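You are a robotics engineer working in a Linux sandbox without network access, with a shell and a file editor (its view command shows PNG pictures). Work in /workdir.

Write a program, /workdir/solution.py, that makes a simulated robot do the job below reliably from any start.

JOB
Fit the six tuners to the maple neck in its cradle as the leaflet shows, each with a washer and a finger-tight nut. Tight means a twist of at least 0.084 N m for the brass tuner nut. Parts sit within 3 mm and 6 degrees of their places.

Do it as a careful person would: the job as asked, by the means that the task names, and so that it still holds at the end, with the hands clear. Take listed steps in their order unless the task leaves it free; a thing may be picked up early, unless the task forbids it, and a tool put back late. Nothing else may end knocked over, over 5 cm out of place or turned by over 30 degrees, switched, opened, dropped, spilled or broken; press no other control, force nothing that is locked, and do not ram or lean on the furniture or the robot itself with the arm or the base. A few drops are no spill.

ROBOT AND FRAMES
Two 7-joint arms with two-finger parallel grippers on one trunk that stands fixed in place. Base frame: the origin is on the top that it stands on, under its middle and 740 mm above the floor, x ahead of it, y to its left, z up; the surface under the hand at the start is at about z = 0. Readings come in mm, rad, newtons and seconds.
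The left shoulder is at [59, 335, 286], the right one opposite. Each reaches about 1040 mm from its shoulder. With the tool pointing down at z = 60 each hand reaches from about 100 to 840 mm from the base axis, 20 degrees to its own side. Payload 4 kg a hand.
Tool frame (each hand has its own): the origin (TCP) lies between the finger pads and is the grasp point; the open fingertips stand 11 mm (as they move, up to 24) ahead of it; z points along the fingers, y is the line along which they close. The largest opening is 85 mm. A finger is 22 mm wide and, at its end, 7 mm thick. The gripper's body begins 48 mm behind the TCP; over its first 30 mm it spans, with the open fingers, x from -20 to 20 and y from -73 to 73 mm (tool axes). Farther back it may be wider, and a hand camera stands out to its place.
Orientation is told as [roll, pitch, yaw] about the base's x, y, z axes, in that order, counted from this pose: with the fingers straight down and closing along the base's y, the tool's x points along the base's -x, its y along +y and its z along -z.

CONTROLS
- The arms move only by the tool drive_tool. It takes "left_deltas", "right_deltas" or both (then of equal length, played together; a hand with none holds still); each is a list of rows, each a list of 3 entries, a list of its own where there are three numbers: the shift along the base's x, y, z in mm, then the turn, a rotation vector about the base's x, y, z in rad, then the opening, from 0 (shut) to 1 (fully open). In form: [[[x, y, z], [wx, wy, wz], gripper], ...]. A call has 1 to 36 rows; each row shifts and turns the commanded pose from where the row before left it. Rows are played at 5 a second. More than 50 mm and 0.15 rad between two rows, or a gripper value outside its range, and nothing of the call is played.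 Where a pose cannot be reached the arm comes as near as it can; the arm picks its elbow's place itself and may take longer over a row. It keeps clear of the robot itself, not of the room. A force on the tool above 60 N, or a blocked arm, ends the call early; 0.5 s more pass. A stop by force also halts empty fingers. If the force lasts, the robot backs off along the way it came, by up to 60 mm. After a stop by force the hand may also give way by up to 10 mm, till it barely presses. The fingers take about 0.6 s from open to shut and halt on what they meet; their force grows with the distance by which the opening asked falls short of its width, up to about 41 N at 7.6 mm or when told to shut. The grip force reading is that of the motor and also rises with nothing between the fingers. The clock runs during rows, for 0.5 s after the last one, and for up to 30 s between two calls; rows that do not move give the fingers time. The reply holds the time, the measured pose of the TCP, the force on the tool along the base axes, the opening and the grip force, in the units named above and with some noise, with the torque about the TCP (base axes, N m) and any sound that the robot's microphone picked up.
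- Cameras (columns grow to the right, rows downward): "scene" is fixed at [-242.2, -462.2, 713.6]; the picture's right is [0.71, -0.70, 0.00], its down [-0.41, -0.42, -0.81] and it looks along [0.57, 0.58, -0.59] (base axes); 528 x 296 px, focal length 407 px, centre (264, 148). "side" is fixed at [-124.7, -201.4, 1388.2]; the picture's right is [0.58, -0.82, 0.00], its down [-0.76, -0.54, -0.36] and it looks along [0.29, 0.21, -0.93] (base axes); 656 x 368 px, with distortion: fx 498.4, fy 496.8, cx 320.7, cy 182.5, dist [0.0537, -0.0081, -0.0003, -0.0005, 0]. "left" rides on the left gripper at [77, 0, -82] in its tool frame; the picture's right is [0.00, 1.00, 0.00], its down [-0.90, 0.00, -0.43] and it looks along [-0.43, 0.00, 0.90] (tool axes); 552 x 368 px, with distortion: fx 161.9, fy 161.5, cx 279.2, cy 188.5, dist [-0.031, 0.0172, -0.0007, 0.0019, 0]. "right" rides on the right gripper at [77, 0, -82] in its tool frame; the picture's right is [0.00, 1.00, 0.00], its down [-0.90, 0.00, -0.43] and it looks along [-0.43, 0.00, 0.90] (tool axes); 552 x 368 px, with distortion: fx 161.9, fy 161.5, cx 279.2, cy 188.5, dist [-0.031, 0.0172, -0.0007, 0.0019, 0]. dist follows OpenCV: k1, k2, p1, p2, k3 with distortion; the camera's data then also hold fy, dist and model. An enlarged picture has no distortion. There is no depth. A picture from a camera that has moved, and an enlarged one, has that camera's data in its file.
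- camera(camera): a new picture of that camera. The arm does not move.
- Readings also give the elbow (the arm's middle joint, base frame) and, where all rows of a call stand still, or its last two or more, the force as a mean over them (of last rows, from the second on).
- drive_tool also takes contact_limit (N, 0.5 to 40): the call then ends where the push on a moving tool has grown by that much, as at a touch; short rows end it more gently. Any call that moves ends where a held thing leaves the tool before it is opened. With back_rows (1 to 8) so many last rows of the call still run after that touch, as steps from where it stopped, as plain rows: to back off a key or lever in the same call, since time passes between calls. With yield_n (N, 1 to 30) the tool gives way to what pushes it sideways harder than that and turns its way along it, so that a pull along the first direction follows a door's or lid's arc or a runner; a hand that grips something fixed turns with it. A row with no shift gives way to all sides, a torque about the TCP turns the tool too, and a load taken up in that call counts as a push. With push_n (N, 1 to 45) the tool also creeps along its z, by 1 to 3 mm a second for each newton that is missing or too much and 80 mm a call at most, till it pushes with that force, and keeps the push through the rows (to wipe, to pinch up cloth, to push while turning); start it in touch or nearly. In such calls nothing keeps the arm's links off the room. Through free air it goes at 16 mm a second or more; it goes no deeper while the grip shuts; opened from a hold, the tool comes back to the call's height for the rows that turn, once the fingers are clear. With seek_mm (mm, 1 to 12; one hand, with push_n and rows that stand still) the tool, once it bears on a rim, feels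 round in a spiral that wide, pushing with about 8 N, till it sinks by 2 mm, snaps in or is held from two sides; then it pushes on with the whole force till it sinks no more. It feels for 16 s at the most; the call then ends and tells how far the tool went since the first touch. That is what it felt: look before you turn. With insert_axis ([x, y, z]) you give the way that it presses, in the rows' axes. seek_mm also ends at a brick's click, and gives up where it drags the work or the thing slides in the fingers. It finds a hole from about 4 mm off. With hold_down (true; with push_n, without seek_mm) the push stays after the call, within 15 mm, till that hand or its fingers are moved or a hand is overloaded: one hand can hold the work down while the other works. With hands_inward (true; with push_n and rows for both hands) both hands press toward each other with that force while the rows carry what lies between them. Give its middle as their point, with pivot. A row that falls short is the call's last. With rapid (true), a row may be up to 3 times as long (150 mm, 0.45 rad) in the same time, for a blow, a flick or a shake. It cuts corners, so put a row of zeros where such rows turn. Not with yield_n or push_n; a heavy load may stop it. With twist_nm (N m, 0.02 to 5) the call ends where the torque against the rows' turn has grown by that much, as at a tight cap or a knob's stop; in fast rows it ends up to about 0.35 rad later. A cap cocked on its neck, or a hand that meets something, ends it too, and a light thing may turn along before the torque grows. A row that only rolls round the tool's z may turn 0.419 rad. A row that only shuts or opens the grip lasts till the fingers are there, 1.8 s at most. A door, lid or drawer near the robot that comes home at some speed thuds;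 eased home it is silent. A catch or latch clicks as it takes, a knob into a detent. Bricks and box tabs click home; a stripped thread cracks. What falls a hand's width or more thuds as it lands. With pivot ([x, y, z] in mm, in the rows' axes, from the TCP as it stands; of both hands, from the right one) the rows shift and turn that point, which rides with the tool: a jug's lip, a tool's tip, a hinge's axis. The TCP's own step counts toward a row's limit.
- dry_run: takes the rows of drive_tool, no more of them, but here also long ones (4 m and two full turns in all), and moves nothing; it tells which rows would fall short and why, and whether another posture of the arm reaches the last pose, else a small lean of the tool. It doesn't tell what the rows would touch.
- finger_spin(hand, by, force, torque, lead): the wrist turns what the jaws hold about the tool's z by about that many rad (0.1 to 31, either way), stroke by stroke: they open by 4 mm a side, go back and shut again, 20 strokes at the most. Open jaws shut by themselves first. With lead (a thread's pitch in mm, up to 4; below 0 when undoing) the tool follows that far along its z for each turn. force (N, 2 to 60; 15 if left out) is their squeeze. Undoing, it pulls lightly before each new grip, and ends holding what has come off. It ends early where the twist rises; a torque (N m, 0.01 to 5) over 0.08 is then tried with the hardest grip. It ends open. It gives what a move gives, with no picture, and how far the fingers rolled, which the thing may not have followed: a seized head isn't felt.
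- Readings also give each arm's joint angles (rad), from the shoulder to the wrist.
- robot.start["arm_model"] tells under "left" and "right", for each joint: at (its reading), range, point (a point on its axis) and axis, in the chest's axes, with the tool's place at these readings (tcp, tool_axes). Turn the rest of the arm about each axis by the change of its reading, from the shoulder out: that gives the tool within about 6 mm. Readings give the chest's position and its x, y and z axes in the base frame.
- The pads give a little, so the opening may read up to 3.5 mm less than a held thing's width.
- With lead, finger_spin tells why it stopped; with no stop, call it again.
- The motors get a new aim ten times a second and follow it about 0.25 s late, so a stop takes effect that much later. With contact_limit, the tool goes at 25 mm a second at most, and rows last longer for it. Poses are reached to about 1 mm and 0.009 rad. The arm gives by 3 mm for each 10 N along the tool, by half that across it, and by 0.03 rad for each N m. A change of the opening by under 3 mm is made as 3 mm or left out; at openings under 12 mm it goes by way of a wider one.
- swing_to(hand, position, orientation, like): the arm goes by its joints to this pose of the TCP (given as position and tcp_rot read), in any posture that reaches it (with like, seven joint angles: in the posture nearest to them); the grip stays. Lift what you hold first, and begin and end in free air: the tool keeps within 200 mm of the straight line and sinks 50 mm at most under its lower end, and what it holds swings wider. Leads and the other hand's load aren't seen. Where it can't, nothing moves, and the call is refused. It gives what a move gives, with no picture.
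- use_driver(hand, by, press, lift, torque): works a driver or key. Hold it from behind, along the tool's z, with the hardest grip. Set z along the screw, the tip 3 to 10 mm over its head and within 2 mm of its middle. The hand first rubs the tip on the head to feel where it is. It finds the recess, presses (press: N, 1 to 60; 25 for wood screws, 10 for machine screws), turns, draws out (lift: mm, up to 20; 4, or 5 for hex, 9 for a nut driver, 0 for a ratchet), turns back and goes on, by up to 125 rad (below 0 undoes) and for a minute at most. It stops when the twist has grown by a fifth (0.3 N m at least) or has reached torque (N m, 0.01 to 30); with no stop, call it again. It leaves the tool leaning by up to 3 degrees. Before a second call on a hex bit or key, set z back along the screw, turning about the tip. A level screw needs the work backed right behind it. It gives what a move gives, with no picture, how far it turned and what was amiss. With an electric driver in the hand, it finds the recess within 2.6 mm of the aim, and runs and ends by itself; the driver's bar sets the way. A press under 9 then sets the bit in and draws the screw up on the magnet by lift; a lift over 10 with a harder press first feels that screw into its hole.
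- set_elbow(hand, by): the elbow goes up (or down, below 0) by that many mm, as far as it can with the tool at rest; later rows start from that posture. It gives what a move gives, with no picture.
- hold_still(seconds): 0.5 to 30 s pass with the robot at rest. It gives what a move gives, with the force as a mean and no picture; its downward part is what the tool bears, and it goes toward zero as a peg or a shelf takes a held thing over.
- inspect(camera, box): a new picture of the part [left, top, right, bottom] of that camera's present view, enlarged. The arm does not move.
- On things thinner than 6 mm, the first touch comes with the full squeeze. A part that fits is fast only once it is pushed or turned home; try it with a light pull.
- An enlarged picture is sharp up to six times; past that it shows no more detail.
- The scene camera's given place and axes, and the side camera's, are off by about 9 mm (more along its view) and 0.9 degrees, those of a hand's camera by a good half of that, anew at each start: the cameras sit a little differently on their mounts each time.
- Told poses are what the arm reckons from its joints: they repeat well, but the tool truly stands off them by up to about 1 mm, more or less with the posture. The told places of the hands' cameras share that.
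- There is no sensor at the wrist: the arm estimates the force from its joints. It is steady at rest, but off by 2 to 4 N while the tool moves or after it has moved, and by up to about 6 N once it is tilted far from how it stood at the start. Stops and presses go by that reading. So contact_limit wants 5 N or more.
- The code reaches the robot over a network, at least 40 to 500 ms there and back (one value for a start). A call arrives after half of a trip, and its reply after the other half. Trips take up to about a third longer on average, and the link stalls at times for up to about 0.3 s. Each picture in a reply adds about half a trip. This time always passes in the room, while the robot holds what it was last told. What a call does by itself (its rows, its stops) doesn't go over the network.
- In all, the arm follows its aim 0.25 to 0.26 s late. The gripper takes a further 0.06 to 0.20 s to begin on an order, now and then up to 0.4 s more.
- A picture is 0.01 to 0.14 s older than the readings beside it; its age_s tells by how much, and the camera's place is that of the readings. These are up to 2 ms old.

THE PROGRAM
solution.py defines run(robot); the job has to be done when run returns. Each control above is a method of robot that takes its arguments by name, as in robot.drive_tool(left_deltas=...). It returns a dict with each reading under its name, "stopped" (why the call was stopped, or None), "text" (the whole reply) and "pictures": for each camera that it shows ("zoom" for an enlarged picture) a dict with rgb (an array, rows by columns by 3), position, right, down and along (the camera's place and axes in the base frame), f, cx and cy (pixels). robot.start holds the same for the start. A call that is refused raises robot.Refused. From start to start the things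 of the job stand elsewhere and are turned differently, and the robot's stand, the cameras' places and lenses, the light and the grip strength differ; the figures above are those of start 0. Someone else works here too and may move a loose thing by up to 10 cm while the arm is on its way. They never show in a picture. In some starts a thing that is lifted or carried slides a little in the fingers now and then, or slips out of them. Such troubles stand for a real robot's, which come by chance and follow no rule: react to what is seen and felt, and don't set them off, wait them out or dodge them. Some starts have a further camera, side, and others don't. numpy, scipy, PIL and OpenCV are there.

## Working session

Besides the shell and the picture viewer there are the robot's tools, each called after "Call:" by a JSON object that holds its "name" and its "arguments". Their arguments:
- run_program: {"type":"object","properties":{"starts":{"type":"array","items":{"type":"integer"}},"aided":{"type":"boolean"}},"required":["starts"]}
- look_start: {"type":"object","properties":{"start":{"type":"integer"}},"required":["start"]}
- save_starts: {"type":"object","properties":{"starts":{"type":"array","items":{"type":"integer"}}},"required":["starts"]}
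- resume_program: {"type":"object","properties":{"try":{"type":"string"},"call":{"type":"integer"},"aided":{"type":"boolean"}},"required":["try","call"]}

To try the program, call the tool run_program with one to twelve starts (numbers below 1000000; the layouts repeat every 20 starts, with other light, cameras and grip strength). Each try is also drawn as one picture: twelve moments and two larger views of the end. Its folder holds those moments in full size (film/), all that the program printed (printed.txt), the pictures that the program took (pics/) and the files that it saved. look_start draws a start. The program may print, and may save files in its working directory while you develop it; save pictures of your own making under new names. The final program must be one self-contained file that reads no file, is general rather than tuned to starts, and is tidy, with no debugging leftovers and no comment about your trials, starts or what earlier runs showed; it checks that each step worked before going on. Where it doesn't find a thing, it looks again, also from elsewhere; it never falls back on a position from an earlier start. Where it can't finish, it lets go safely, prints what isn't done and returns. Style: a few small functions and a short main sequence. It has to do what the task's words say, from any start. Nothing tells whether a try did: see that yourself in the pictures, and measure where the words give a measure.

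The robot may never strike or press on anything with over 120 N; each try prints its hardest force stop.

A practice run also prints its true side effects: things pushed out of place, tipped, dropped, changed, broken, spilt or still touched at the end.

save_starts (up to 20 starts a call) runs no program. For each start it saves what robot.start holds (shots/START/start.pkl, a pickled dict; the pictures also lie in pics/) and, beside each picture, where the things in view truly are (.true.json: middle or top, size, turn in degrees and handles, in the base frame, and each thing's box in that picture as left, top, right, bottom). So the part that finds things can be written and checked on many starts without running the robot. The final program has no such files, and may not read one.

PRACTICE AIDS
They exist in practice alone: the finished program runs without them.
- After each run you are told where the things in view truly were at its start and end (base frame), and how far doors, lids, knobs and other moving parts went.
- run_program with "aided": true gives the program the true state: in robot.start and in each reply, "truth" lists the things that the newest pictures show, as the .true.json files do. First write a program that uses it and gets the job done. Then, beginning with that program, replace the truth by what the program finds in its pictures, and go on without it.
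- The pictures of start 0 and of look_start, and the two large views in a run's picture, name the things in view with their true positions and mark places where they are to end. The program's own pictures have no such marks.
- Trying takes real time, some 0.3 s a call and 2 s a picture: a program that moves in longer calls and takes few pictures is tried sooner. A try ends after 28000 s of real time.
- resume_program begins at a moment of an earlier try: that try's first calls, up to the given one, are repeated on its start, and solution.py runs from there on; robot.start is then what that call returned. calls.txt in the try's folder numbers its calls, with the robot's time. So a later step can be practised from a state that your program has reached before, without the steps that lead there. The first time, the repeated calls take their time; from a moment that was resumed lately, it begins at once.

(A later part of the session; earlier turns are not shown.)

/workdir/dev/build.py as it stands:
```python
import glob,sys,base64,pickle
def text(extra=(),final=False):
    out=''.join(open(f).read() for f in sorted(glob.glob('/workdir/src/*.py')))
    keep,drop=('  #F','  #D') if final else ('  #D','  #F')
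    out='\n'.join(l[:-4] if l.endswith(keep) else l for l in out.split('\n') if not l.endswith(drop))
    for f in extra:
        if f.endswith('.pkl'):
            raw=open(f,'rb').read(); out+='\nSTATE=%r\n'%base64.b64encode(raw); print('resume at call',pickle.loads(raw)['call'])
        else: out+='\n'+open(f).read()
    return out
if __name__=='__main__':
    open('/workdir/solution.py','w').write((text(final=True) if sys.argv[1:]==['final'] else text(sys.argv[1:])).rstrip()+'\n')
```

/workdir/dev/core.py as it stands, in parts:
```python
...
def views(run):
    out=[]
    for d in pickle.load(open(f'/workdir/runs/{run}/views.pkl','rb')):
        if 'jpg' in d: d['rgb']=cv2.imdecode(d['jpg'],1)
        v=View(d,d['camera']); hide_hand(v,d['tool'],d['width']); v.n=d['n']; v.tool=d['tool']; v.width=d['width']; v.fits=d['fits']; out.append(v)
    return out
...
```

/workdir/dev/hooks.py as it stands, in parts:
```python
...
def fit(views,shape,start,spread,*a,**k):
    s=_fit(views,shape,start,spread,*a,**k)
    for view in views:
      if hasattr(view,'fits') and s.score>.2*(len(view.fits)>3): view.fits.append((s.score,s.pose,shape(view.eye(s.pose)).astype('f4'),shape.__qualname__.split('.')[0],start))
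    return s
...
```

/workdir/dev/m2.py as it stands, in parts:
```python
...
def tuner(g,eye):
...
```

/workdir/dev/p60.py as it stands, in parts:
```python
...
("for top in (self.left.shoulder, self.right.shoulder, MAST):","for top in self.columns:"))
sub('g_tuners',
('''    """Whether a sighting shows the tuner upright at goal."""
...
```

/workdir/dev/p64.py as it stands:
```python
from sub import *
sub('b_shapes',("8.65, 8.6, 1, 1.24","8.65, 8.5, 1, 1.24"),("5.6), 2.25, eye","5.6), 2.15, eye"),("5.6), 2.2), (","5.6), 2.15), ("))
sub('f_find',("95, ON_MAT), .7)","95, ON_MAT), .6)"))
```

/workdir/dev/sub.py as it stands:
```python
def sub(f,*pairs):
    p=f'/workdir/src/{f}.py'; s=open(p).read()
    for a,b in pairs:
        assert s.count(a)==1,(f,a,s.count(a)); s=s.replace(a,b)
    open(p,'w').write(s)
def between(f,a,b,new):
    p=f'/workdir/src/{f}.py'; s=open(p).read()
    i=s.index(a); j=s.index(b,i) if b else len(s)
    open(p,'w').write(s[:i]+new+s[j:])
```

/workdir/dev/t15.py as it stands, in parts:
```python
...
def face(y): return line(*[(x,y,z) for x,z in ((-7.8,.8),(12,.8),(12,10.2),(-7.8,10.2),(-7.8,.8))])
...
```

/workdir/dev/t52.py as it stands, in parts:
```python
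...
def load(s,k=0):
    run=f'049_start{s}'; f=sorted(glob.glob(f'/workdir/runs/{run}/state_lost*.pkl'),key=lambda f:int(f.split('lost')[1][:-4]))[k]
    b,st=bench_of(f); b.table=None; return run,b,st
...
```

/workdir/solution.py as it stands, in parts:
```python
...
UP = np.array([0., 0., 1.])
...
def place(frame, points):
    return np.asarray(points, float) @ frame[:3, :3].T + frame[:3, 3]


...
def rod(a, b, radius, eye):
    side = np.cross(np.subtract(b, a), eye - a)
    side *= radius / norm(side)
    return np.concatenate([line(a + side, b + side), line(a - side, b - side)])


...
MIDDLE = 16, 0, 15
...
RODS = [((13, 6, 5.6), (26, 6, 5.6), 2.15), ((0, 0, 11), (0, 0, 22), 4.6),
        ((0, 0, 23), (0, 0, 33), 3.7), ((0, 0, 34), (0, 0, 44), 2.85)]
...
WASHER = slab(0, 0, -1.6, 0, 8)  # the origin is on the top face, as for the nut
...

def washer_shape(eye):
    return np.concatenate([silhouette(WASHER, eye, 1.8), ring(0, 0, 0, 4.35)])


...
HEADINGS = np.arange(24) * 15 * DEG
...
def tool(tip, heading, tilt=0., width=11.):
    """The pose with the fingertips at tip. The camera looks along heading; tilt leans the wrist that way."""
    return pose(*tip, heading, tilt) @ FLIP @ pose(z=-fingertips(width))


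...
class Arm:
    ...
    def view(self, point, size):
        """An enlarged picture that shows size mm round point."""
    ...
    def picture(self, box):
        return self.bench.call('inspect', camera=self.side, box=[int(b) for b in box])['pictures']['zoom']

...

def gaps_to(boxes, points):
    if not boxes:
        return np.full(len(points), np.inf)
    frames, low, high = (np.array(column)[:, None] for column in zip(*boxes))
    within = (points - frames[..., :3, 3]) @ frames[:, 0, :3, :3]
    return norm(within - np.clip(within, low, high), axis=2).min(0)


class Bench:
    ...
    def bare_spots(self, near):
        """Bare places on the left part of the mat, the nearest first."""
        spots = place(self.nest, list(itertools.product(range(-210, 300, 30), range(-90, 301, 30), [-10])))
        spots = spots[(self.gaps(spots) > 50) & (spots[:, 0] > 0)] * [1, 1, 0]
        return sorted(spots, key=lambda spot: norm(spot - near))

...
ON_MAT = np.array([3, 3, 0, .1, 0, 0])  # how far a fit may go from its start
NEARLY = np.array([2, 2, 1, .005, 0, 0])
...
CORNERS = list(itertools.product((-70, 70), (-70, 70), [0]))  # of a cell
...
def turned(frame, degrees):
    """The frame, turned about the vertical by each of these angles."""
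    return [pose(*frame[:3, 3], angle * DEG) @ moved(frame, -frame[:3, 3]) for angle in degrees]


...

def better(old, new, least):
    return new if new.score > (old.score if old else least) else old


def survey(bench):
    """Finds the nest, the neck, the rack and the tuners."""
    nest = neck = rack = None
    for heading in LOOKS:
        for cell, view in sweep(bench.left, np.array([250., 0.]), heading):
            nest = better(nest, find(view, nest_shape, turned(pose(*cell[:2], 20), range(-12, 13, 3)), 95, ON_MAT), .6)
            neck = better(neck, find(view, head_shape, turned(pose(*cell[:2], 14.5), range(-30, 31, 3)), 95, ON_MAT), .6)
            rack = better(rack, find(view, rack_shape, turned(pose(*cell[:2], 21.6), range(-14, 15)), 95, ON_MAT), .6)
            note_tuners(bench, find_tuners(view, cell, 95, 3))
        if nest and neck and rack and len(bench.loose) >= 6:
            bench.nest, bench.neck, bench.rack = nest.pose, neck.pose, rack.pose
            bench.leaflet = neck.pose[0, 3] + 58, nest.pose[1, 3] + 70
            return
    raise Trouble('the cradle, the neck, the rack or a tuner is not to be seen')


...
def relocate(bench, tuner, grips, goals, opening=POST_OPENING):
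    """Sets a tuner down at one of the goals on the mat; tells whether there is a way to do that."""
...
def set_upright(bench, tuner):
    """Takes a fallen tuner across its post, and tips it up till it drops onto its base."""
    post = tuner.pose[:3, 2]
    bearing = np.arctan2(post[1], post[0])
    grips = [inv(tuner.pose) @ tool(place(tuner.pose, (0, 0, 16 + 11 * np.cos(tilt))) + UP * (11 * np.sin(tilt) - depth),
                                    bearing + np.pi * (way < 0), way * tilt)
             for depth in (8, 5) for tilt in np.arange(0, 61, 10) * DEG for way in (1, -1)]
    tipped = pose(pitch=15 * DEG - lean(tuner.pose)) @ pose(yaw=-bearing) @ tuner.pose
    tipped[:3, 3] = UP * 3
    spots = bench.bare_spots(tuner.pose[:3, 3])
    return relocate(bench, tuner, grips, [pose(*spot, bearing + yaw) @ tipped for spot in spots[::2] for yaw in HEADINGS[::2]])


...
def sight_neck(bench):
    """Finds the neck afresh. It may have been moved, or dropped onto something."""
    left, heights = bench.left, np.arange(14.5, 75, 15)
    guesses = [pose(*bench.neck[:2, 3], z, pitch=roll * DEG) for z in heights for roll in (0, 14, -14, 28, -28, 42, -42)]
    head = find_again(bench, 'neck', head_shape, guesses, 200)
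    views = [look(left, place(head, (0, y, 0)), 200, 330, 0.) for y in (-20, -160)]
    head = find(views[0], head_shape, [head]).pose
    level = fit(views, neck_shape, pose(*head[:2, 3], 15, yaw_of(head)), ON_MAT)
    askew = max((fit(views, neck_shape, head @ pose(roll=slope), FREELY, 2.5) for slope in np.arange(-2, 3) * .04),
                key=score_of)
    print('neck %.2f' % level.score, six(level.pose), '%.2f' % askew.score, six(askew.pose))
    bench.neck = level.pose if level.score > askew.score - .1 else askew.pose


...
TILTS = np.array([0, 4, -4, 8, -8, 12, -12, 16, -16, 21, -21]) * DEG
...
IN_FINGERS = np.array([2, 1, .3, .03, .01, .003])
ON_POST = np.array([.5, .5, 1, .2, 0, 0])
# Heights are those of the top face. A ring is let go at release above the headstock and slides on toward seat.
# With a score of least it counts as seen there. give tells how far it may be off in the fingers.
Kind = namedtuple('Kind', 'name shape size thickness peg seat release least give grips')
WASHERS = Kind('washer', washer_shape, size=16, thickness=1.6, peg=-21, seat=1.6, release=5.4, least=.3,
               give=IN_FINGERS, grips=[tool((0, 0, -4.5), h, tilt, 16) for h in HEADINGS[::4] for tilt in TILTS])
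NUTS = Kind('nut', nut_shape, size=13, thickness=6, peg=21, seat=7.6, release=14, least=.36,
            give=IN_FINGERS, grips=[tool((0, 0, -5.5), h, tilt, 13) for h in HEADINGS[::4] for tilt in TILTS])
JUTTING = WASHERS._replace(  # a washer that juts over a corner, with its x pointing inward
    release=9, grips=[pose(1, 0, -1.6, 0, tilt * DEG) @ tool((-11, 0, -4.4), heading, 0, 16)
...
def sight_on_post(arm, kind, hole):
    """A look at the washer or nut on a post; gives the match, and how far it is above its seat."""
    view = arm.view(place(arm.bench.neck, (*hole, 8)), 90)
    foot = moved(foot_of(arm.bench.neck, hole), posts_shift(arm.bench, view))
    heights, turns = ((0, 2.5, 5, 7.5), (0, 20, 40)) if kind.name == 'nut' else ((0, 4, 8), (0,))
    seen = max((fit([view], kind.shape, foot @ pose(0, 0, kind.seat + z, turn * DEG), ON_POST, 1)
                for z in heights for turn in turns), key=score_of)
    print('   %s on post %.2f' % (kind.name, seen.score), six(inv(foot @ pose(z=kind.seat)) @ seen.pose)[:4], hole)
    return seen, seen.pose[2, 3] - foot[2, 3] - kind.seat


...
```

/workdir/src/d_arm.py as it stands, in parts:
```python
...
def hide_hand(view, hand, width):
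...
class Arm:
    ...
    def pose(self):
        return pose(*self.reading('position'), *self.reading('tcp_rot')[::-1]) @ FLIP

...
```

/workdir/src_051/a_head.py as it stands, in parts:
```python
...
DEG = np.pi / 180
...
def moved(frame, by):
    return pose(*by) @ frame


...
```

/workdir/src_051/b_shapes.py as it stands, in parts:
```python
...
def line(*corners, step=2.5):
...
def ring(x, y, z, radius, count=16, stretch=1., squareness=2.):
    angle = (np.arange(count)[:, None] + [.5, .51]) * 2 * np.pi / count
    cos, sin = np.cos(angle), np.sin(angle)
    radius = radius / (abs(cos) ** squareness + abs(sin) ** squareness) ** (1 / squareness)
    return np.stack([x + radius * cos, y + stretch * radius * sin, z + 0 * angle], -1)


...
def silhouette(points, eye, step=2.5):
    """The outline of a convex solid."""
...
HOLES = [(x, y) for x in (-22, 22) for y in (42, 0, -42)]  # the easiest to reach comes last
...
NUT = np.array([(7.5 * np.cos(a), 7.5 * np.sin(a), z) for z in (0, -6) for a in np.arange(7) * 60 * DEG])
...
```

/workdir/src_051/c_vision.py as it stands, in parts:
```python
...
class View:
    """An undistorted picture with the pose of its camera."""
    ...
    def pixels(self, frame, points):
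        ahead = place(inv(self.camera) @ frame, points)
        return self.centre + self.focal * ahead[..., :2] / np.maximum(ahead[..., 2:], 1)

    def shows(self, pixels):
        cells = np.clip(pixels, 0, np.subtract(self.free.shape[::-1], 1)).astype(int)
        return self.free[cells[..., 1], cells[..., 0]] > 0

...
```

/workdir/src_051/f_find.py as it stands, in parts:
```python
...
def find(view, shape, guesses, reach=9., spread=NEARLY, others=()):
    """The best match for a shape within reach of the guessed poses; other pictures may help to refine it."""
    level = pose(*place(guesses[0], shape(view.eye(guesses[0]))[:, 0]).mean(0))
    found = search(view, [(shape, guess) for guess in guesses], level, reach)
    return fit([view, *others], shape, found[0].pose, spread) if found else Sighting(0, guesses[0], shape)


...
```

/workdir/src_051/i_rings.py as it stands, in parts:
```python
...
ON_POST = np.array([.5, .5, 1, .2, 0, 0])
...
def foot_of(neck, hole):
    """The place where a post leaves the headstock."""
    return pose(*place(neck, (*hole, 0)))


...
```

View /workdir/view/a.png

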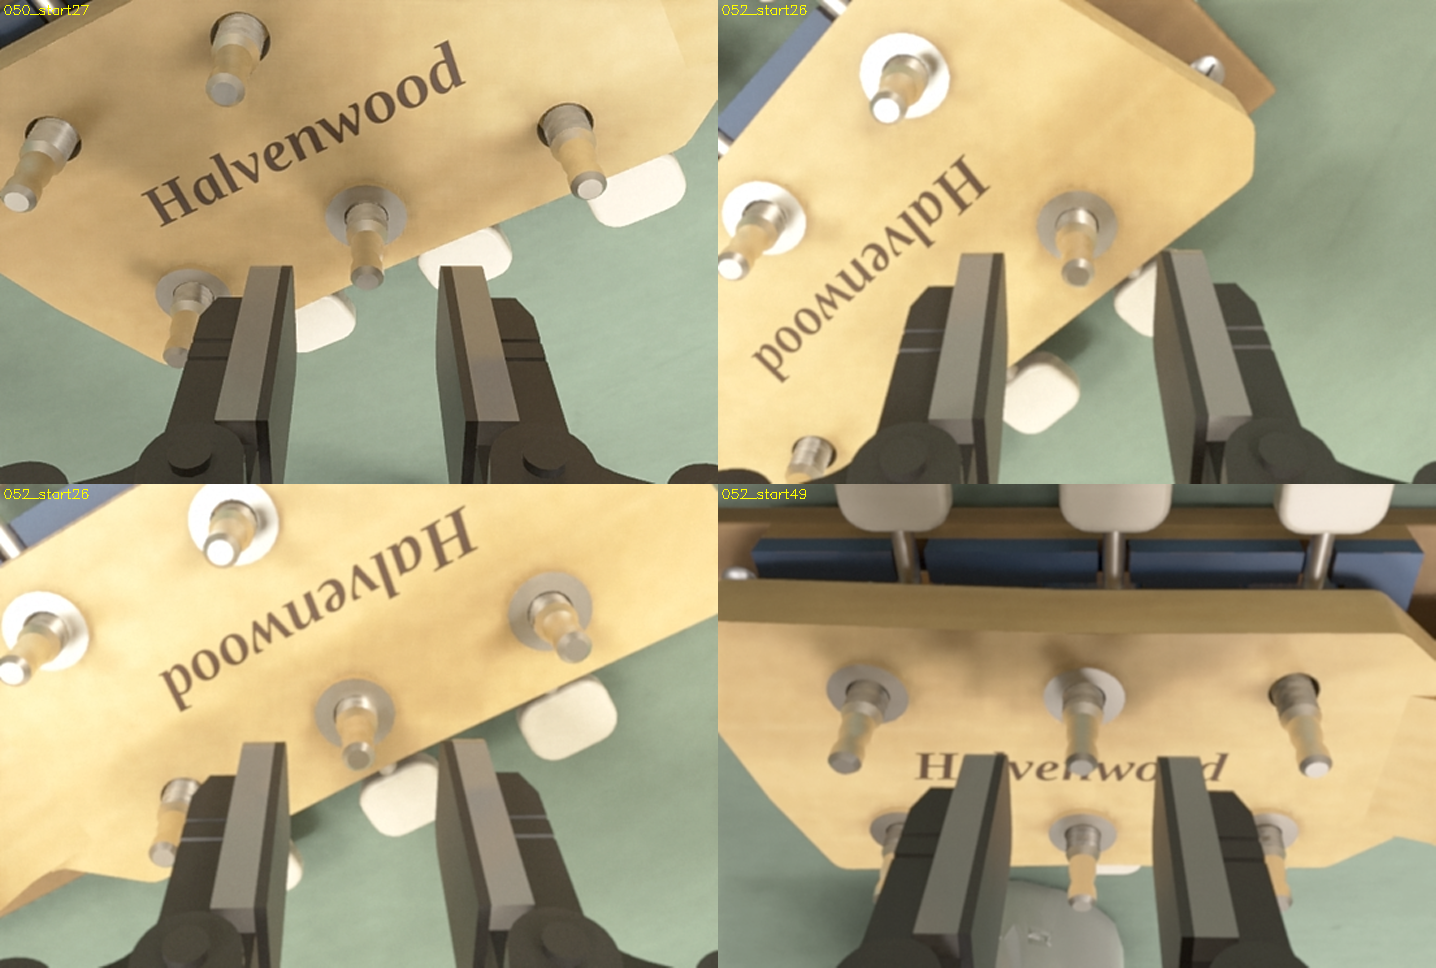

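```bash
cd /workdir/dev; cat > t70.py <<'E'
from core import *
from multiprocessing import Pool
def job(run):
    out=[]
    try:
        L=pickle.load(open(f'/workdir/runs/{run}/views.pkl','rb')); st=pickle.load(open(f'/workdir/runs/{run}/state_fit_washers.pkl','rb'))
        end=pickle.load(open(f'/workdir/runs/{run}/state_fit_nuts.pkl','rb'))['call']
    except Exception: return out
    log=open(f'/workdir/runs/{run}/log.txt').read()
    if 'Setback' in log.split('saved fit_washers')[1].split('saved fit_nuts')[0]: return out
    k=0
    for d in L:
        names=[f[3] for f in d['fits']]
        if not st['call']<d['n']<end or names[:1]!=['posts_shape'] or names.count('nut_shape')<1: continue
        out.append((run,d['n'],{a:d[a] for a in d if a!='fits'},st['neck'],k)); k+=1
    return out if k==6 else []
runs=[f.split('/')[3] for f in sorted(glob.glob('/workdir/runs/05[02]*/views.pkl'))]
D=sum(map(job,runs),[]); print(len(D))
def rim(eye): return np.concatenate([silhouette(NUT, eye, 2.5), line(*NUT[:7])])
def ev(x):
    run,n,d,neck,k=x
    d=dict(d); d['rgb']=cv2.imdecode(d['jpg'],1); v=View(d,d['camera']); hide_hand(v,d['tool'],d['width'])
    s=find(v,posts_shape,[neck],4); shift=(s.pose-neck)[:3,3]*(s.score>.25); o=[]
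    for j,hole in enumerate(HOLES):
        foot=moved(foot_of(neck,hole),shift)
        if j<k or v.shows(v.pixels(foot,ring(0,0,1.6,8))[:,0]).mean()<.8: continue
        best=[max((fit([v],sh,foot@pose(0,0,7.6+z,t*DEG),ON_POST,1) for z in (0,2.5,5,7.5) for t in (0,20,40)),key=score_of) for sh in (nut_shape,rim)]
        o.append((run,n,j==k,best[0].score,best[1].score))
    return o
R=sum(Pool(2).map(ev,D),[])
for lab in (1,0):
    A=[r[3:] for r in R if r[2]==lab]; print(lab,len(A)); print(np.percentile(A,[0,1,5,50,95,99,100],axis=0).T)
E
OMP_NUM_THREADS=1 python3 t70.py | cut -c1-400; cat ../src/j_strays.py | cut -c1-200
```

```text
96
1 96
[[0.55 0.55 0.56 0.69 0.82 0.85 0.89]
 [0.54 0.54 0.55 0.7  0.85 0.87 0.88]]
0 62
[[0.11 0.12 0.13 0.21 0.27 0.3  0.3 ]
 [0.12 0.13 0.15 0.26 0.32 0.35 0.35]]

# ---------------------------------------------------------------- dropped washers and nuts
# A flat washer is too thin to be pinched, so it is first dragged till it juts over a corner of
# the top that it lies on. A top is given by its corners, counterclockwise.

Corner = namedtuple('Corner', 'pose spread')  # x points inward, and each edge is spread off x by that angle
ANY_HEIGHT = np.array([2, 2, 6, .1, 0, 0])
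SLIDING = np.array([2, 2, 0, .02, 0, 0])
ASLANT = np.array([4, 4, 4, .2, .2, .2])
SLIGHTLY = np.array([.3, .3, .3, 0, 0, 0])
SHAKILY = np.array([1, 1, 1, .1, .04, .04])
FLAT = 18 * DEG  # a ring that leans more must rest on something
FINGERS = np.array([(x, y, z) for x in (-11, -4, 4, 11) for y in (-6.7, 0, 6.7) for z in (23.7, 14, 4)]
                   + list(itertools.product((-9, 0, 9), (-14, 14), (4, -10))))  # points on the shut fingers
HOOKS = [pose(0, 0, 0, heading, 14 * DEG, roll * DEG) @ tool((-9.5, 5 * np.sign(roll), 0), 0, 0, 0)
         for heading in HEADINGS for roll in (14, -14, 27, -27)]  # a corner of the shut fingers is at the origin
HOOK_CLEAR = 74.  # with that corner so high, the fingers can open over everything


def match_rings(views, shape, guesses, spread, reach, plausible):
    """Matches for a washer or a nut. All the pictures must show it in one place, or nearly."""
    level, found = pose(*guesses[0][:3, 3]), []
    matches = search(views[0], [(shape, guess) for guess in guesses], level, reach, 30)
    for match in itertools.islice(filter(plausible, matches), 8):
        joint = fit(views, shape, match.pose, spread)
        scores = [fit([view], shape, joint.pose, SLIGHTLY, .6).score for view in views]
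        found.append(joint._replace(score=np.mean(scores)))
    return list(filter(plausible, found))


def spot_rings(bench, kind, known, views, point, reach):
    """Washers, or nuts, that lie, lean or stand within reach of point, other than the known ones."""
    def shows_face(frame):
        return views[0].eye(frame)[2] > .28 * norm(views[0].eye(frame))

    def plausible(seen):
        sight, standing = views[0].eye(seen.pose), seen.shape is standing_nut_shape
        gap = gaps_to(bench.boxes(), place(seen.pose, [(0, 0, -6 * standing)]))[0]
        new = norm(np.cross(place(inv(seen.pose), known), sight), axis=1).min() > 6 * norm(sight)
        return new and shows_face(seen.pose) and (gap > 3 if standing else lean(seen.pose) < FLAT or gap < 7)

    levels = [pose(*point[:2], z) for z in (4, 19, 40, 55)]
    turns = range(0, 60, 15) if kind is NUTS else [0]
    slopes = [pose(0, 0, 2, heading, tilt * DEG) @ pose(yaw=turn * DEG)
              for heading in HEADINGS[::1 + (kind is NUTS)] for tilt in (35, 52, 68) for turn in turns]
    rests = [(kind.shape, turned(level, turns), ANY_HEIGHT) for level in levels]
    rests += [(kind.shape, list(filter(shows_face, level @ slopes)), ASLANT) for level in levels]
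    if kind is NUTS:
        rests += [(standing_nut_shape, turned(moved(level, UP * 9), range(0, 180, 10)), ANY_HEIGHT) for level in levels]
    return distinct([seen for rest in rests for seen in match_rings(views, *rest, reach, plausible)], .55, 12)


def find_stray(bench, kind, near, spares):
    """Looks for a washer or a nut that is not where it should be; gives its pose."""
    rings = spares if kind is NUTS else pegs(bench, NUTS)
    known = [ring[:3, 3] for ring in rings] + [place(bench.neck, (*hole, kind.seat)) for hole in HOLES]
    stray = hunt(bench, near, partial(spot_rings, bench, kind, known), 90)
    if stray.shape is kind.shape:
        return stray.pose
    faces = [side @ pose(3, 0, -6.5, 90 * DEG, 0, 90 * DEG) for side in turned(stray.pose, (0, 180))]
    return max(faces, key=lambda face: bench.gaps(place(face, [(0, 5, 15), (0, 20, 30)]), face[2, 3]).min())


def rim_grips(bench, kind, ring):
    """For each way of holding a stray ring by its rim, the firmest grip for which there is room."""
    others = [(foot_of(bench.neck, hole), (-7.5, -7.5, 0), (7.5, 7.5, kind.release)) for hole in HOLES if kind is NUTS]
    holds = [tool((x, 0, -depth), 0, 0, kind.size) for depth in (4, 2.4, 1) for x in (0, -4, 4, -7.5, 7.5)
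             if depth + kind.thickness > 3]
    downhill, grips = np.arctan2(-ring[2, 1], -ring[2, 0]), []
    for heading, tilt in itertools.product(downhill + HEADINGS, np.arange(-16, 49, 8) * DEG):
        way = pose(0, 0, -kind.thickness / 2, heading, tilt)
        if tilt < .55 * max(lean(ring), .6) and lean(ring @ way) < .35 + lean(ring) / 3:
            grips += itertools.islice((way @ hold for hold in holds
                                       if is_clear(bench, ring @ way @ hold, kind.size + 11, others)), 1)
    return grips


def rectangle(frame, low, high):
    return place(frame, [(x[0], y[1], high[2]) for x, y in ((low, low), (high, low), (high, high), (low, high))])


def inward_normals(top):
    along = np.roll(top, -1, 0) - top
    return np.cross(UP, along / norm(along, axis=1, keepdims=True))


def depth_in(top, points):
    """How far points lie inside a top's outline."""
    return (points @ inward_normals(top).T - (top * inward_normals(top)).sum(1)).min(-1)


def top_under(bench, point):
    """The headstock's face, the rack's board or the table, if a washer at point lies on that; else None."""
    if point[2] < 5.5:
        bench.table = find_table(bench) if bench.table is None else bench.table
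        return bench.table
    tops = [place(bench.neck, [(x, y, 0) for x, y in HEAD]), rectangle(bench.rack, *RACK[0])]
    return next((top for top in tops if depth_in(top, point) > 0 and abs(point[2] - top[0, 2] - 2) < 3.5), None)


def find_table(bench):
    """The table's top, as far as it belongs to this job; it is found by its near left corner."""
    guess, shape = pose(-120, bench.nest[1, 3] + 435, 0, -45 * DEG), corner_shape(45 * DEG, (2, 80))
    bench.left.opening = FULL
    for heading in LOOKS:
        view = look(bench.left, place(guess, (40, 0, 0)), 200, 330, heading)
        seen = find(view, shape, turned(guess, range(-4, 5, 2)), 90, SLIDING)
        print('   table %.2f' % seen.score, six(seen.pose))  #D
        if seen.score > .3:
            return rectangle(seen.pose @ pose(yaw=45 * DEG), (0, -3000, 0), (800, 0, 0))
    raise Trouble('the corner of the table is not to be seen')


def corners_of(bench, top, goals):
    """The corners of a top from which a jutting washer can be taken to one of the goals."""
    if top is None:
        return []
    normals, corners = inward_normals(top), []
    for point, before, after in zip(top, np.roll(normals, 1, 0), normals):
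        x, y, _ = before + after
        corner = Corner(pose(*point, np.arctan2(y, x)), np.arccos(-before @ after) / 2)
        room = bench.gaps(place(corner.pose, [(-4, -15, 0), (-4, 15, 0)]), point[2] + 2).min()
        if corner.spread < 1 and room > 11.5 and any(
                arm.may_reach(corner.pose @ pose(6) @ grip) and any(arm.may_reach(goal @ grip) for goal in goals)
                for arm in bench.arms for grip in JUTTING.grips):
            corners.append(corner)
    return corners


def route_over(bench, top, start, stops):
    """Points along a roomy way over a top, from start to one of the stops; and the number of that stop."""
    ends = np.array([start, *stops])[:, :2]
    ticks = [np.arange(low - 260, high + 260, 4) for low, high in zip(ends.min(0), ends.max(0))]
    grid = np.array(list(itertools.product(*ticks, start[2:])))
    cells = KDTree(grid[depth_in(top, grid) > 9])
    room = np.minimum(bench.gaps(cells.data + UP, start[2] + 2), depth_in(top, cells.data) + 6)
    toll = 1 + (30 / np.maximum(room - 5, .5)) ** 2
    graph = cells.sparse_distance_matrix(cells, 9.5, output_type='coo_matrix')
    graph.data *= toll[graph.row] + toll[graph.col]
    ends = cells.query(stops)[1]
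    _, onward, _ = dijkstra(graph, indices=ends, min_only=True, return_predecessors=True)
    route = [cells.query(start)[1]]
    while onward[route[-1]] >= 0:
        route.append(onward[route[-1]])
    return np.array([start, *cells.data[route[1:]]]), list(ends).index(route[-1])


def hook_for(bench, route, hooks):
    """The arm and the hook that can follow a route the farthest, and that part of the route."""
    options = []
    for hook in hooks:
        points = route[:, None] + place(hook, FINGERS)
        room = bench.gaps(points.reshape(-1, 3), route[0, 2] + 2).reshape(len(route), -1).min(1)
        for arm in bench.arms:
            hitches = (i for i, point in enumerate(route) if room[i] < .5 or not arm.may_reach(moved(hook, point)))
            part = route[:next(hitches, None)]
            if len(part) > 1:
                drawn = np.diff(part, axis=0)  # a hook holds best toward where it leans
                worth = norm(drawn, axis=1).sum() - drawn.sum(0) @ hook[:3, 2]
                options.append((worth * min(room[:len(part)].min(), 4), arm, hook, part))
    for _, arm, hook, part in sorted(options, key=lambda option: -option[0]):
        if arm.reaches(moved(hook, part[0]), then=[moved(hook, point) for point in part[1:]]):
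            print('   hook', arm.side, tsix(hook)[3:], len(part), len(route), part[-1])  #D
            return arm, hook, part
    raise Trouble('a fallen part is out of reach')


def sight_flat(arm, hook, point):
    """Looks at a flat washer near point from over its hook; gives the picture and where the washer is."""
    arm.bench.use(arm).grip(FULL)
    arm.travel(moved(hook, (*point[:2], HOOK_CLEAR)))
    view = arm.view(point, 100)
    seen = find(view, washer_shape, [pose(*point + UP * WASHERS.thickness)], 12, ON_MAT)
    print('   flat %.2f' % seen.score, seen.pose[:3, 3] - point)  #D
    if seen.score < .3:
        raise Trouble('a washer is not where it was')
    return view, seen.pose[:3, 3] - UP * WASHERS.thickness


def drag(arm, hook, route):
    """Hooks the ring at the start of a route by its hole and draws it along; gives where the hook ends."""
    arm.bench.use(arm).grip(0)
    arm.travel(moved(hook, (*route[0, :2], HOOK_CLEAR)))
    arm.drive(straight(arm.aim, moved(hook, route[0] + UP * 18), 6), contact_limit=10)
    touch = arm.feel(moved(hook, route[0] - UP * 4), 8) - 4
    stops = [moved(hook, point + UP * (touch - .8)) for point in route]  # any lower, it would draw the rack along
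    arm.drive([step for a, b in zip([arm.aim] + stops, stops) for step in straight(a, b, 3)], contact_limit=15)
    end = np.r_[(arm.pose - hook)[:2, 3], route[0, 2]]
    print('   dragged %.1f' % touch, (end - route[-1])[:2], arm.reading('force'))  #D
    arm.drive(straight(arm.aim, moved(arm.aim, UP * 8), 5))
    arm.move(moved(hook, (*end[:2], HOOK_CLEAR)))
    return end


def jut_out(bench, point, corner):
    """Draws a washer that is near a corner on, till it juts over on both sides; gives its pose."""
    width = 8 / np.tan(corner.spread)  # this far in, the corner is as wide as the washer
    arm, hook, _ = hook_for(bench, np.array([point, corner.pose[:3, 3]]), HOOKS)
    lag, spare, end = np.zeros(3), 4., None
    for _ in range(8):
        view, point = sight_flat(arm, hook, point)
        seen = find(view, corner_shape(corner.spread, (12, 34), min(point[2], 14.5)), [corner.pose], 5, SLIDING)
        inside, aside, _ = place(inv(seen.pose), point)
        print('   corner %.2f inside %.1f aside %.1f' % (seen.score, inside, aside), six(inv(corner.pose) @ seen.pose))  #D
        if seen.score < .3:
            raise Trouble('a corner is not where it was')
        if inside + abs(aside) / 3 < .86 * width and abs(aside) < 1.6:
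            return seen.pose @ pose(inside, aside, WASHERS.thickness)
        if end is not None and norm(end - point) < 5.5:
            lag, spare = end - point, max(spare - 3, 0)
        goal = place(seen.pose, (.66 * width + spare, 0, 0))
        end = drag(arm, hook, np.array([point, goal]) + lag)
        point = end - lag
    raise Trouble('a washer does not get to a corner')


def bring_to_corner(bench, point, goals):
    """Draws a flat washer, leg by leg, to a corner of the top that it lies on; gives its pose there."""
    hooks = HOOKS
    for _ in range(24):
        top = top_under(bench, point + UP * 2)
        corners = corners_of(bench, top, goals)
        if not corners:
            break
        route, index = route_over(bench, top, point, [place(corner.pose, (14, 0, 0)) for corner in corners])
        if apart(pose(*point), corners[index].pose) < 22:
            return jut_out(bench, point, corners[index])
        arm, hook, route = hook_for(bench, route[:20 if top is bench.table else 8], hooks)
        _, route[0] = sight_flat(arm, hook, point)
        _, point = sight_flat(arm, hook, drag(arm, hook, route))
        stuck = norm(point - route[0]) < 3
        hooks = [other for other in hooks if norm(turn_between(other, hook)) > .3] if stuck else HOOKS
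        if depth_in(rectangle(bench.rack, *RACK[0]), point) > -20:
            sight_rack(bench, WASHERS)
    raise Trouble('a washer does not get to a corner')


def draw_clear(bench, kind, ring):
    """Draws a ring some way toward the bare mat."""
    base = ring[2, 3] - kind.thickness * ring[2, 2] - kind.size / 2 * np.sin(lean(ring))
    start = np.r_[ring[:2, 3], base]
    route, _ = route_over(bench, rectangle(pose(*start), (-600, -600, 0), (600, 600, 0)), start,
                          bench.bare_spots(start)[:6])
    drag(*hook_for(bench, route[:7] + UP * (ring[2, 3] - 1.6 - base), HOOKS))


def fit_stray(bench, kind, ring, hole):
    """Takes a stray washer or nut to a post, or else draws it toward where there is more room."""
    top = top_under(bench, ring[:3, 3]) if kind is WASHERS and lean(ring) < FLAT else None
    goals = goals_at(bench, JUTTING, hole)
    if corners_of(bench, top, goals):
        stray, ring = JUTTING, bring_to_corner(bench, np.r_[ring[:2, 3], top[0, 2]], goals)
    else:
        stray = kind._replace(release=kind.thickness + 11, give=SHAKILY, grips=rim_grips(bench, kind, ring))
    if not fit_ring(bench, stray, ring, hole):
        draw_clear(bench, kind, ring)
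        raise Trouble(f'a {kind.name} lay where it could not be gripped')
```

```bash
cd /workdir/dev; cat > p62.py <<'E'
from sub import *
sub('b_shapes',
('''def washer_shape(eye):
    return np.concatenate([silhouette(WASHER, eye, 1.8), ring(0, 0, 0, 4.35)])
''','''def washer_rim(eye):
    return silhouette(WASHER, eye, 1.8)


def washer_shape(eye):
    return np.concatenate([washer_rim(eye), ring(0, 0, 0, 4.35)])
'''))
between('i_rings','# Heights are those','JUTTING =','''# Heights are those of the top face. A ring is let go at release above the headstock and slides on toward seat.
# It counts as seen there if its shape on_post scores least. give tells how far it may be off in the fingers.
Kind = namedtuple('Kind', 'name shape on_post least size thickness peg seat release give grips')
WASHERS = Kind('washer', washer_shape, washer_rim, least=.23, size=16, thickness=1.6, peg=-21, seat=1.6, release=5.4,
               give=IN_FINGERS, grips=[tool((0, 0, -4.5), h, tilt, 16) for h in HEADINGS[::4] for tilt in TILTS])
NUTS = Kind('nut', nut_shape, nut_shape, least=.4, size=13, thickness=6, peg=21, seat=7.6, release=14,
            give=IN_FINGERS, grips=[tool((0, 0, -5.5), h, tilt, 13) for h in HEADINGS[::4] for tilt in TILTS])
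''')
sub('i_rings',("seen = max((fit([view], kind.shape, foot @","seen = max((fit([view], kind.on_post, foot @"))
E
python3 p62.py; cd ..; python3 dev/build.py final; awk 'length>120{print FILENAME": "FNR": "$0}' solution.py | cut -c1-200; wc solution.py; cat > dev/unused.py <<'E'
import ast,re,collections
s=open('/workdir/solution.py').read(); t=ast.parse(s)
words=collections.Counter(re.findall(r'[A-Za-z_]\w*',s))
for n in ast.walk(t):
    if isinstance(n,(ast.FunctionDef,ast.ClassDef)) and words[n.name]<2: print('unused def',n.name)
    if isinstance(n,ast.Name) and isinstance(n.ctx,ast.Store) and words[n.id]<2: print('unused name',n.id)
    if isinstance(n,ast.alias) and words[n.asname or n.name]<2: print('unused import',n.name)
    if isinstance(n,ast.Attribute) and isinstance(n.ctx,ast.Store) and words[n.attr]<2: print('unused attr',n.attr)
    if isinstance(n,ast.FunctionDef):
        st={x.id for x in ast.walk(n) if isinstance(x,ast.Name) and isinstance(x.ctx,ast.Store)}|{a.arg for a in ast.walk(n) if isinstance(a,ast.arg)}
        ld={x.id for x in ast.walk(n) if isinstance(x,ast.Name) and isinstance(x.ctx,ast.Load)}
        for u in st-ld-{'_','self','eye'}: print('unused local',n.name,u)
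        if n.end_lineno-n.lineno>30: print('long',n.name,n.end_lineno-n.lineno)
E
python3 dev/unused.py
```

```text
solution.py: 189:             + [rod(a, b, radius, eye) for a, b, radius in RODS if abs(np.sign(np.subtract(b, a)) @ eye) < .93 * norm(eye)])
solution.py: 894:             shown += [cell for cell in cells if cell is not first and view.shows(view.pixels(pose(*cell), CORNERS)).all()]
solution.py: 909:             neck = better(neck, find(view, head_shape, turned(pose(*cell[:2], 14.5), range(-30, 31, 3)), 95, ON_MAT), .6)
solution.py: 1113:     seen = find(arm.view(place(tuner.pose, MIDDLE), 90 if on_mat else 150), tuner.shape, [tuner.pose], 12, ON_MAT if on_mat else NEARLY)
solution.py: 1170:     spots = sorted(bench.bare_spots(tuner.pose[:3, 3]), key=lambda spot: abs(norm(spot - bench.left.shoulder) - 500) // 70)
solution.py: 1187:     grips = [inv(tuner.pose) @ tool(place(tuner.pose, (0, 0, 16 + 11 * np.cos(tilt))) + UP * (11 * np.sin(tilt) - depth),
solution.py: 1193:     return relocate(bench, tuner, grips, [pose(*spot, bearing + yaw) @ tipped for spot in spots[::2] for yaw in HEADINGS[::2]])
solution.py: 1292:     guesses = [pose(*bench.neck[:2, 3], z, pitch=roll * DEG) for z in heights for roll in (0, 14, -14, 28, -28, 42, -42)]
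 1936 11978 90761 solution.py
```

```bash
cd /workdir/dev; cat > p63.py <<'E'
from sub import *
sub('b_shapes',
("""            + [rod(a, b, radius, eye) for a, b, radius in RODS if abs(np.sign(np.subtract(b, a)) @ eye) < .93 * norm(eye)])
""","""            + [rod(a, b, radius, eye) for a, b, radius in RODS
               if abs(np.sign(np.subtract(b, a)) @ eye) < .93 * norm(eye)])
"""))
sub('f_find',
("""            shown += [cell for cell in cells if cell is not first and view.shows(view.pixels(pose(*cell), CORNERS)).all()]
""","""            shown += [cell for cell in cells
                      if cell is not first and view.shows(view.pixels(pose(*cell), CORNERS)).all()]
"""),
("""def better(old, new, least):
    return new if new.score > (old.score if old else least) else old
""","""def better(old, view, shape, guesses):
    \"\"\"The sighting so far, or a clearer one in this picture.\"\"\"
    new = find(view, shape, guesses, 95, ON_MAT)
    return new if new.score > (old.score if old else .6) else old
"""),
("""            nest = better(nest, find(view, nest_shape, turned(pose(*cell[:2], 20), range(-12, 13, 3)), 95, ON_MAT), .6)
            neck = better(neck, find(view, head_shape, turned(pose(*cell[:2], 14.5), range(-30, 31, 3)), 95, ON_MAT), .6)
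            rack = better(rack, find(view, rack_shape, turned(pose(*cell[:2], 21.6), range(-14, 15)), 95, ON_MAT), .6)
""","""            nest = better(nest, view, nest_shape, turned(pose(*cell[:2], 20), range(-12, 13, 3)))
            neck = better(neck, view, head_shape, turned(pose(*cell[:2], 14.5), range(-30, 31, 3)))
            rack = better(rack, view, rack_shape, turned(pose(*cell[:2], 21.6), range(-14, 15)))
"""))
sub('g_tuners',
("""    seen = find(arm.view(place(tuner.pose, MIDDLE), 90 if on_mat else 150), tuner.shape, [tuner.pose], 12, ON_MAT if on_mat else NEARLY)
""","""    view = arm.view(place(tuner.pose, MIDDLE), 90 if on_mat else 150)
    seen = find(view, tuner.shape, [tuner.pose], 12, ON_MAT if on_mat else NEARLY)
"""),
("""    spots = sorted(bench.bare_spots(tuner.pose[:3, 3]), key=lambda spot: abs(norm(spot - bench.left.shoulder) - 500) // 70)
""","""    spots = bench.bare_spots(tuner.pose[:3, 3])
    spots.sort(key=lambda spot: abs(norm(spot - bench.left.shoulder) - 500) // 70)
"""),
("""    grips = [inv(tuner.pose) @ tool(place(tuner.pose, (0, 0, 16 + 11 * np.cos(tilt))) + UP * (11 * np.sin(tilt) - depth),
                                    bearing + np.pi * (way < 0), way * tilt)
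             for depth in (8, 5) for tilt in np.arange(0, 61, 10) * DEG for way in (1, -1)]
""","""    hands = [tool(place(tuner.pose, (0, 0, 16 + 11 * np.cos(tilt))) + UP * (11 * np.sin(tilt) - depth),
                  bearing + np.pi * (way < 0), way * tilt)
             for depth in (8, 5) for tilt in np.arange(0, 61, 10) * DEG for way in (1, -1)]
"""),
("""    spots = bench.bare_spots(tuner.pose[:3, 3])
    return relocate(bench, tuner, grips, [pose(*spot, bearing + yaw) @ tipped for spot in spots[::2] for yaw in HEADINGS[::2]])
""","""    goals = [pose(*spot, bearing + yaw) @ tipped
             for spot in bench.bare_spots(tuner.pose[:3, 3])[::2] for yaw in HEADINGS[::2]]
    return relocate(bench, tuner, [inv(tuner.pose) @ hand for hand in hands], goals)
"""))
sub('h_neck',
("""    left, heights = bench.left, np.arange(14.5, 75, 15)
    guesses = [pose(*bench.neck[:2, 3], z, pitch=roll * DEG) for z in heights for roll in (0, 14, -14, 28, -28, 42, -42)]
""","""    left, rolls = bench.left, np.array([0, 14, -14, 28, -28, 42, -42]) * DEG
    guesses = [pose(*bench.neck[:2, 3], z, pitch=roll) for z in np.arange(14.5, 75, 15) for roll in rolls]
"""))
sub('b_shapes',("""def gaps_to""","""def gaps_to""")) if 0 else None
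E
python3 p63.py; cd ..; python3 dev/build.py final; awk 'length>120{print FILENAME": "FNR": "$0}' solution.py | cut -c1-200; python3 -c "import solution"; grep -n "print\|#D\|#F" solution.py | cut -c1-150; cp -r src src_054; cp solution.py final_054.py
```

```text
845:        print(f'Setback: {trouble}.')
1943:    print('Not done: ' + ', '.join(name for name, _ in steps) if steps else 'All six tuners are fitted.')
```

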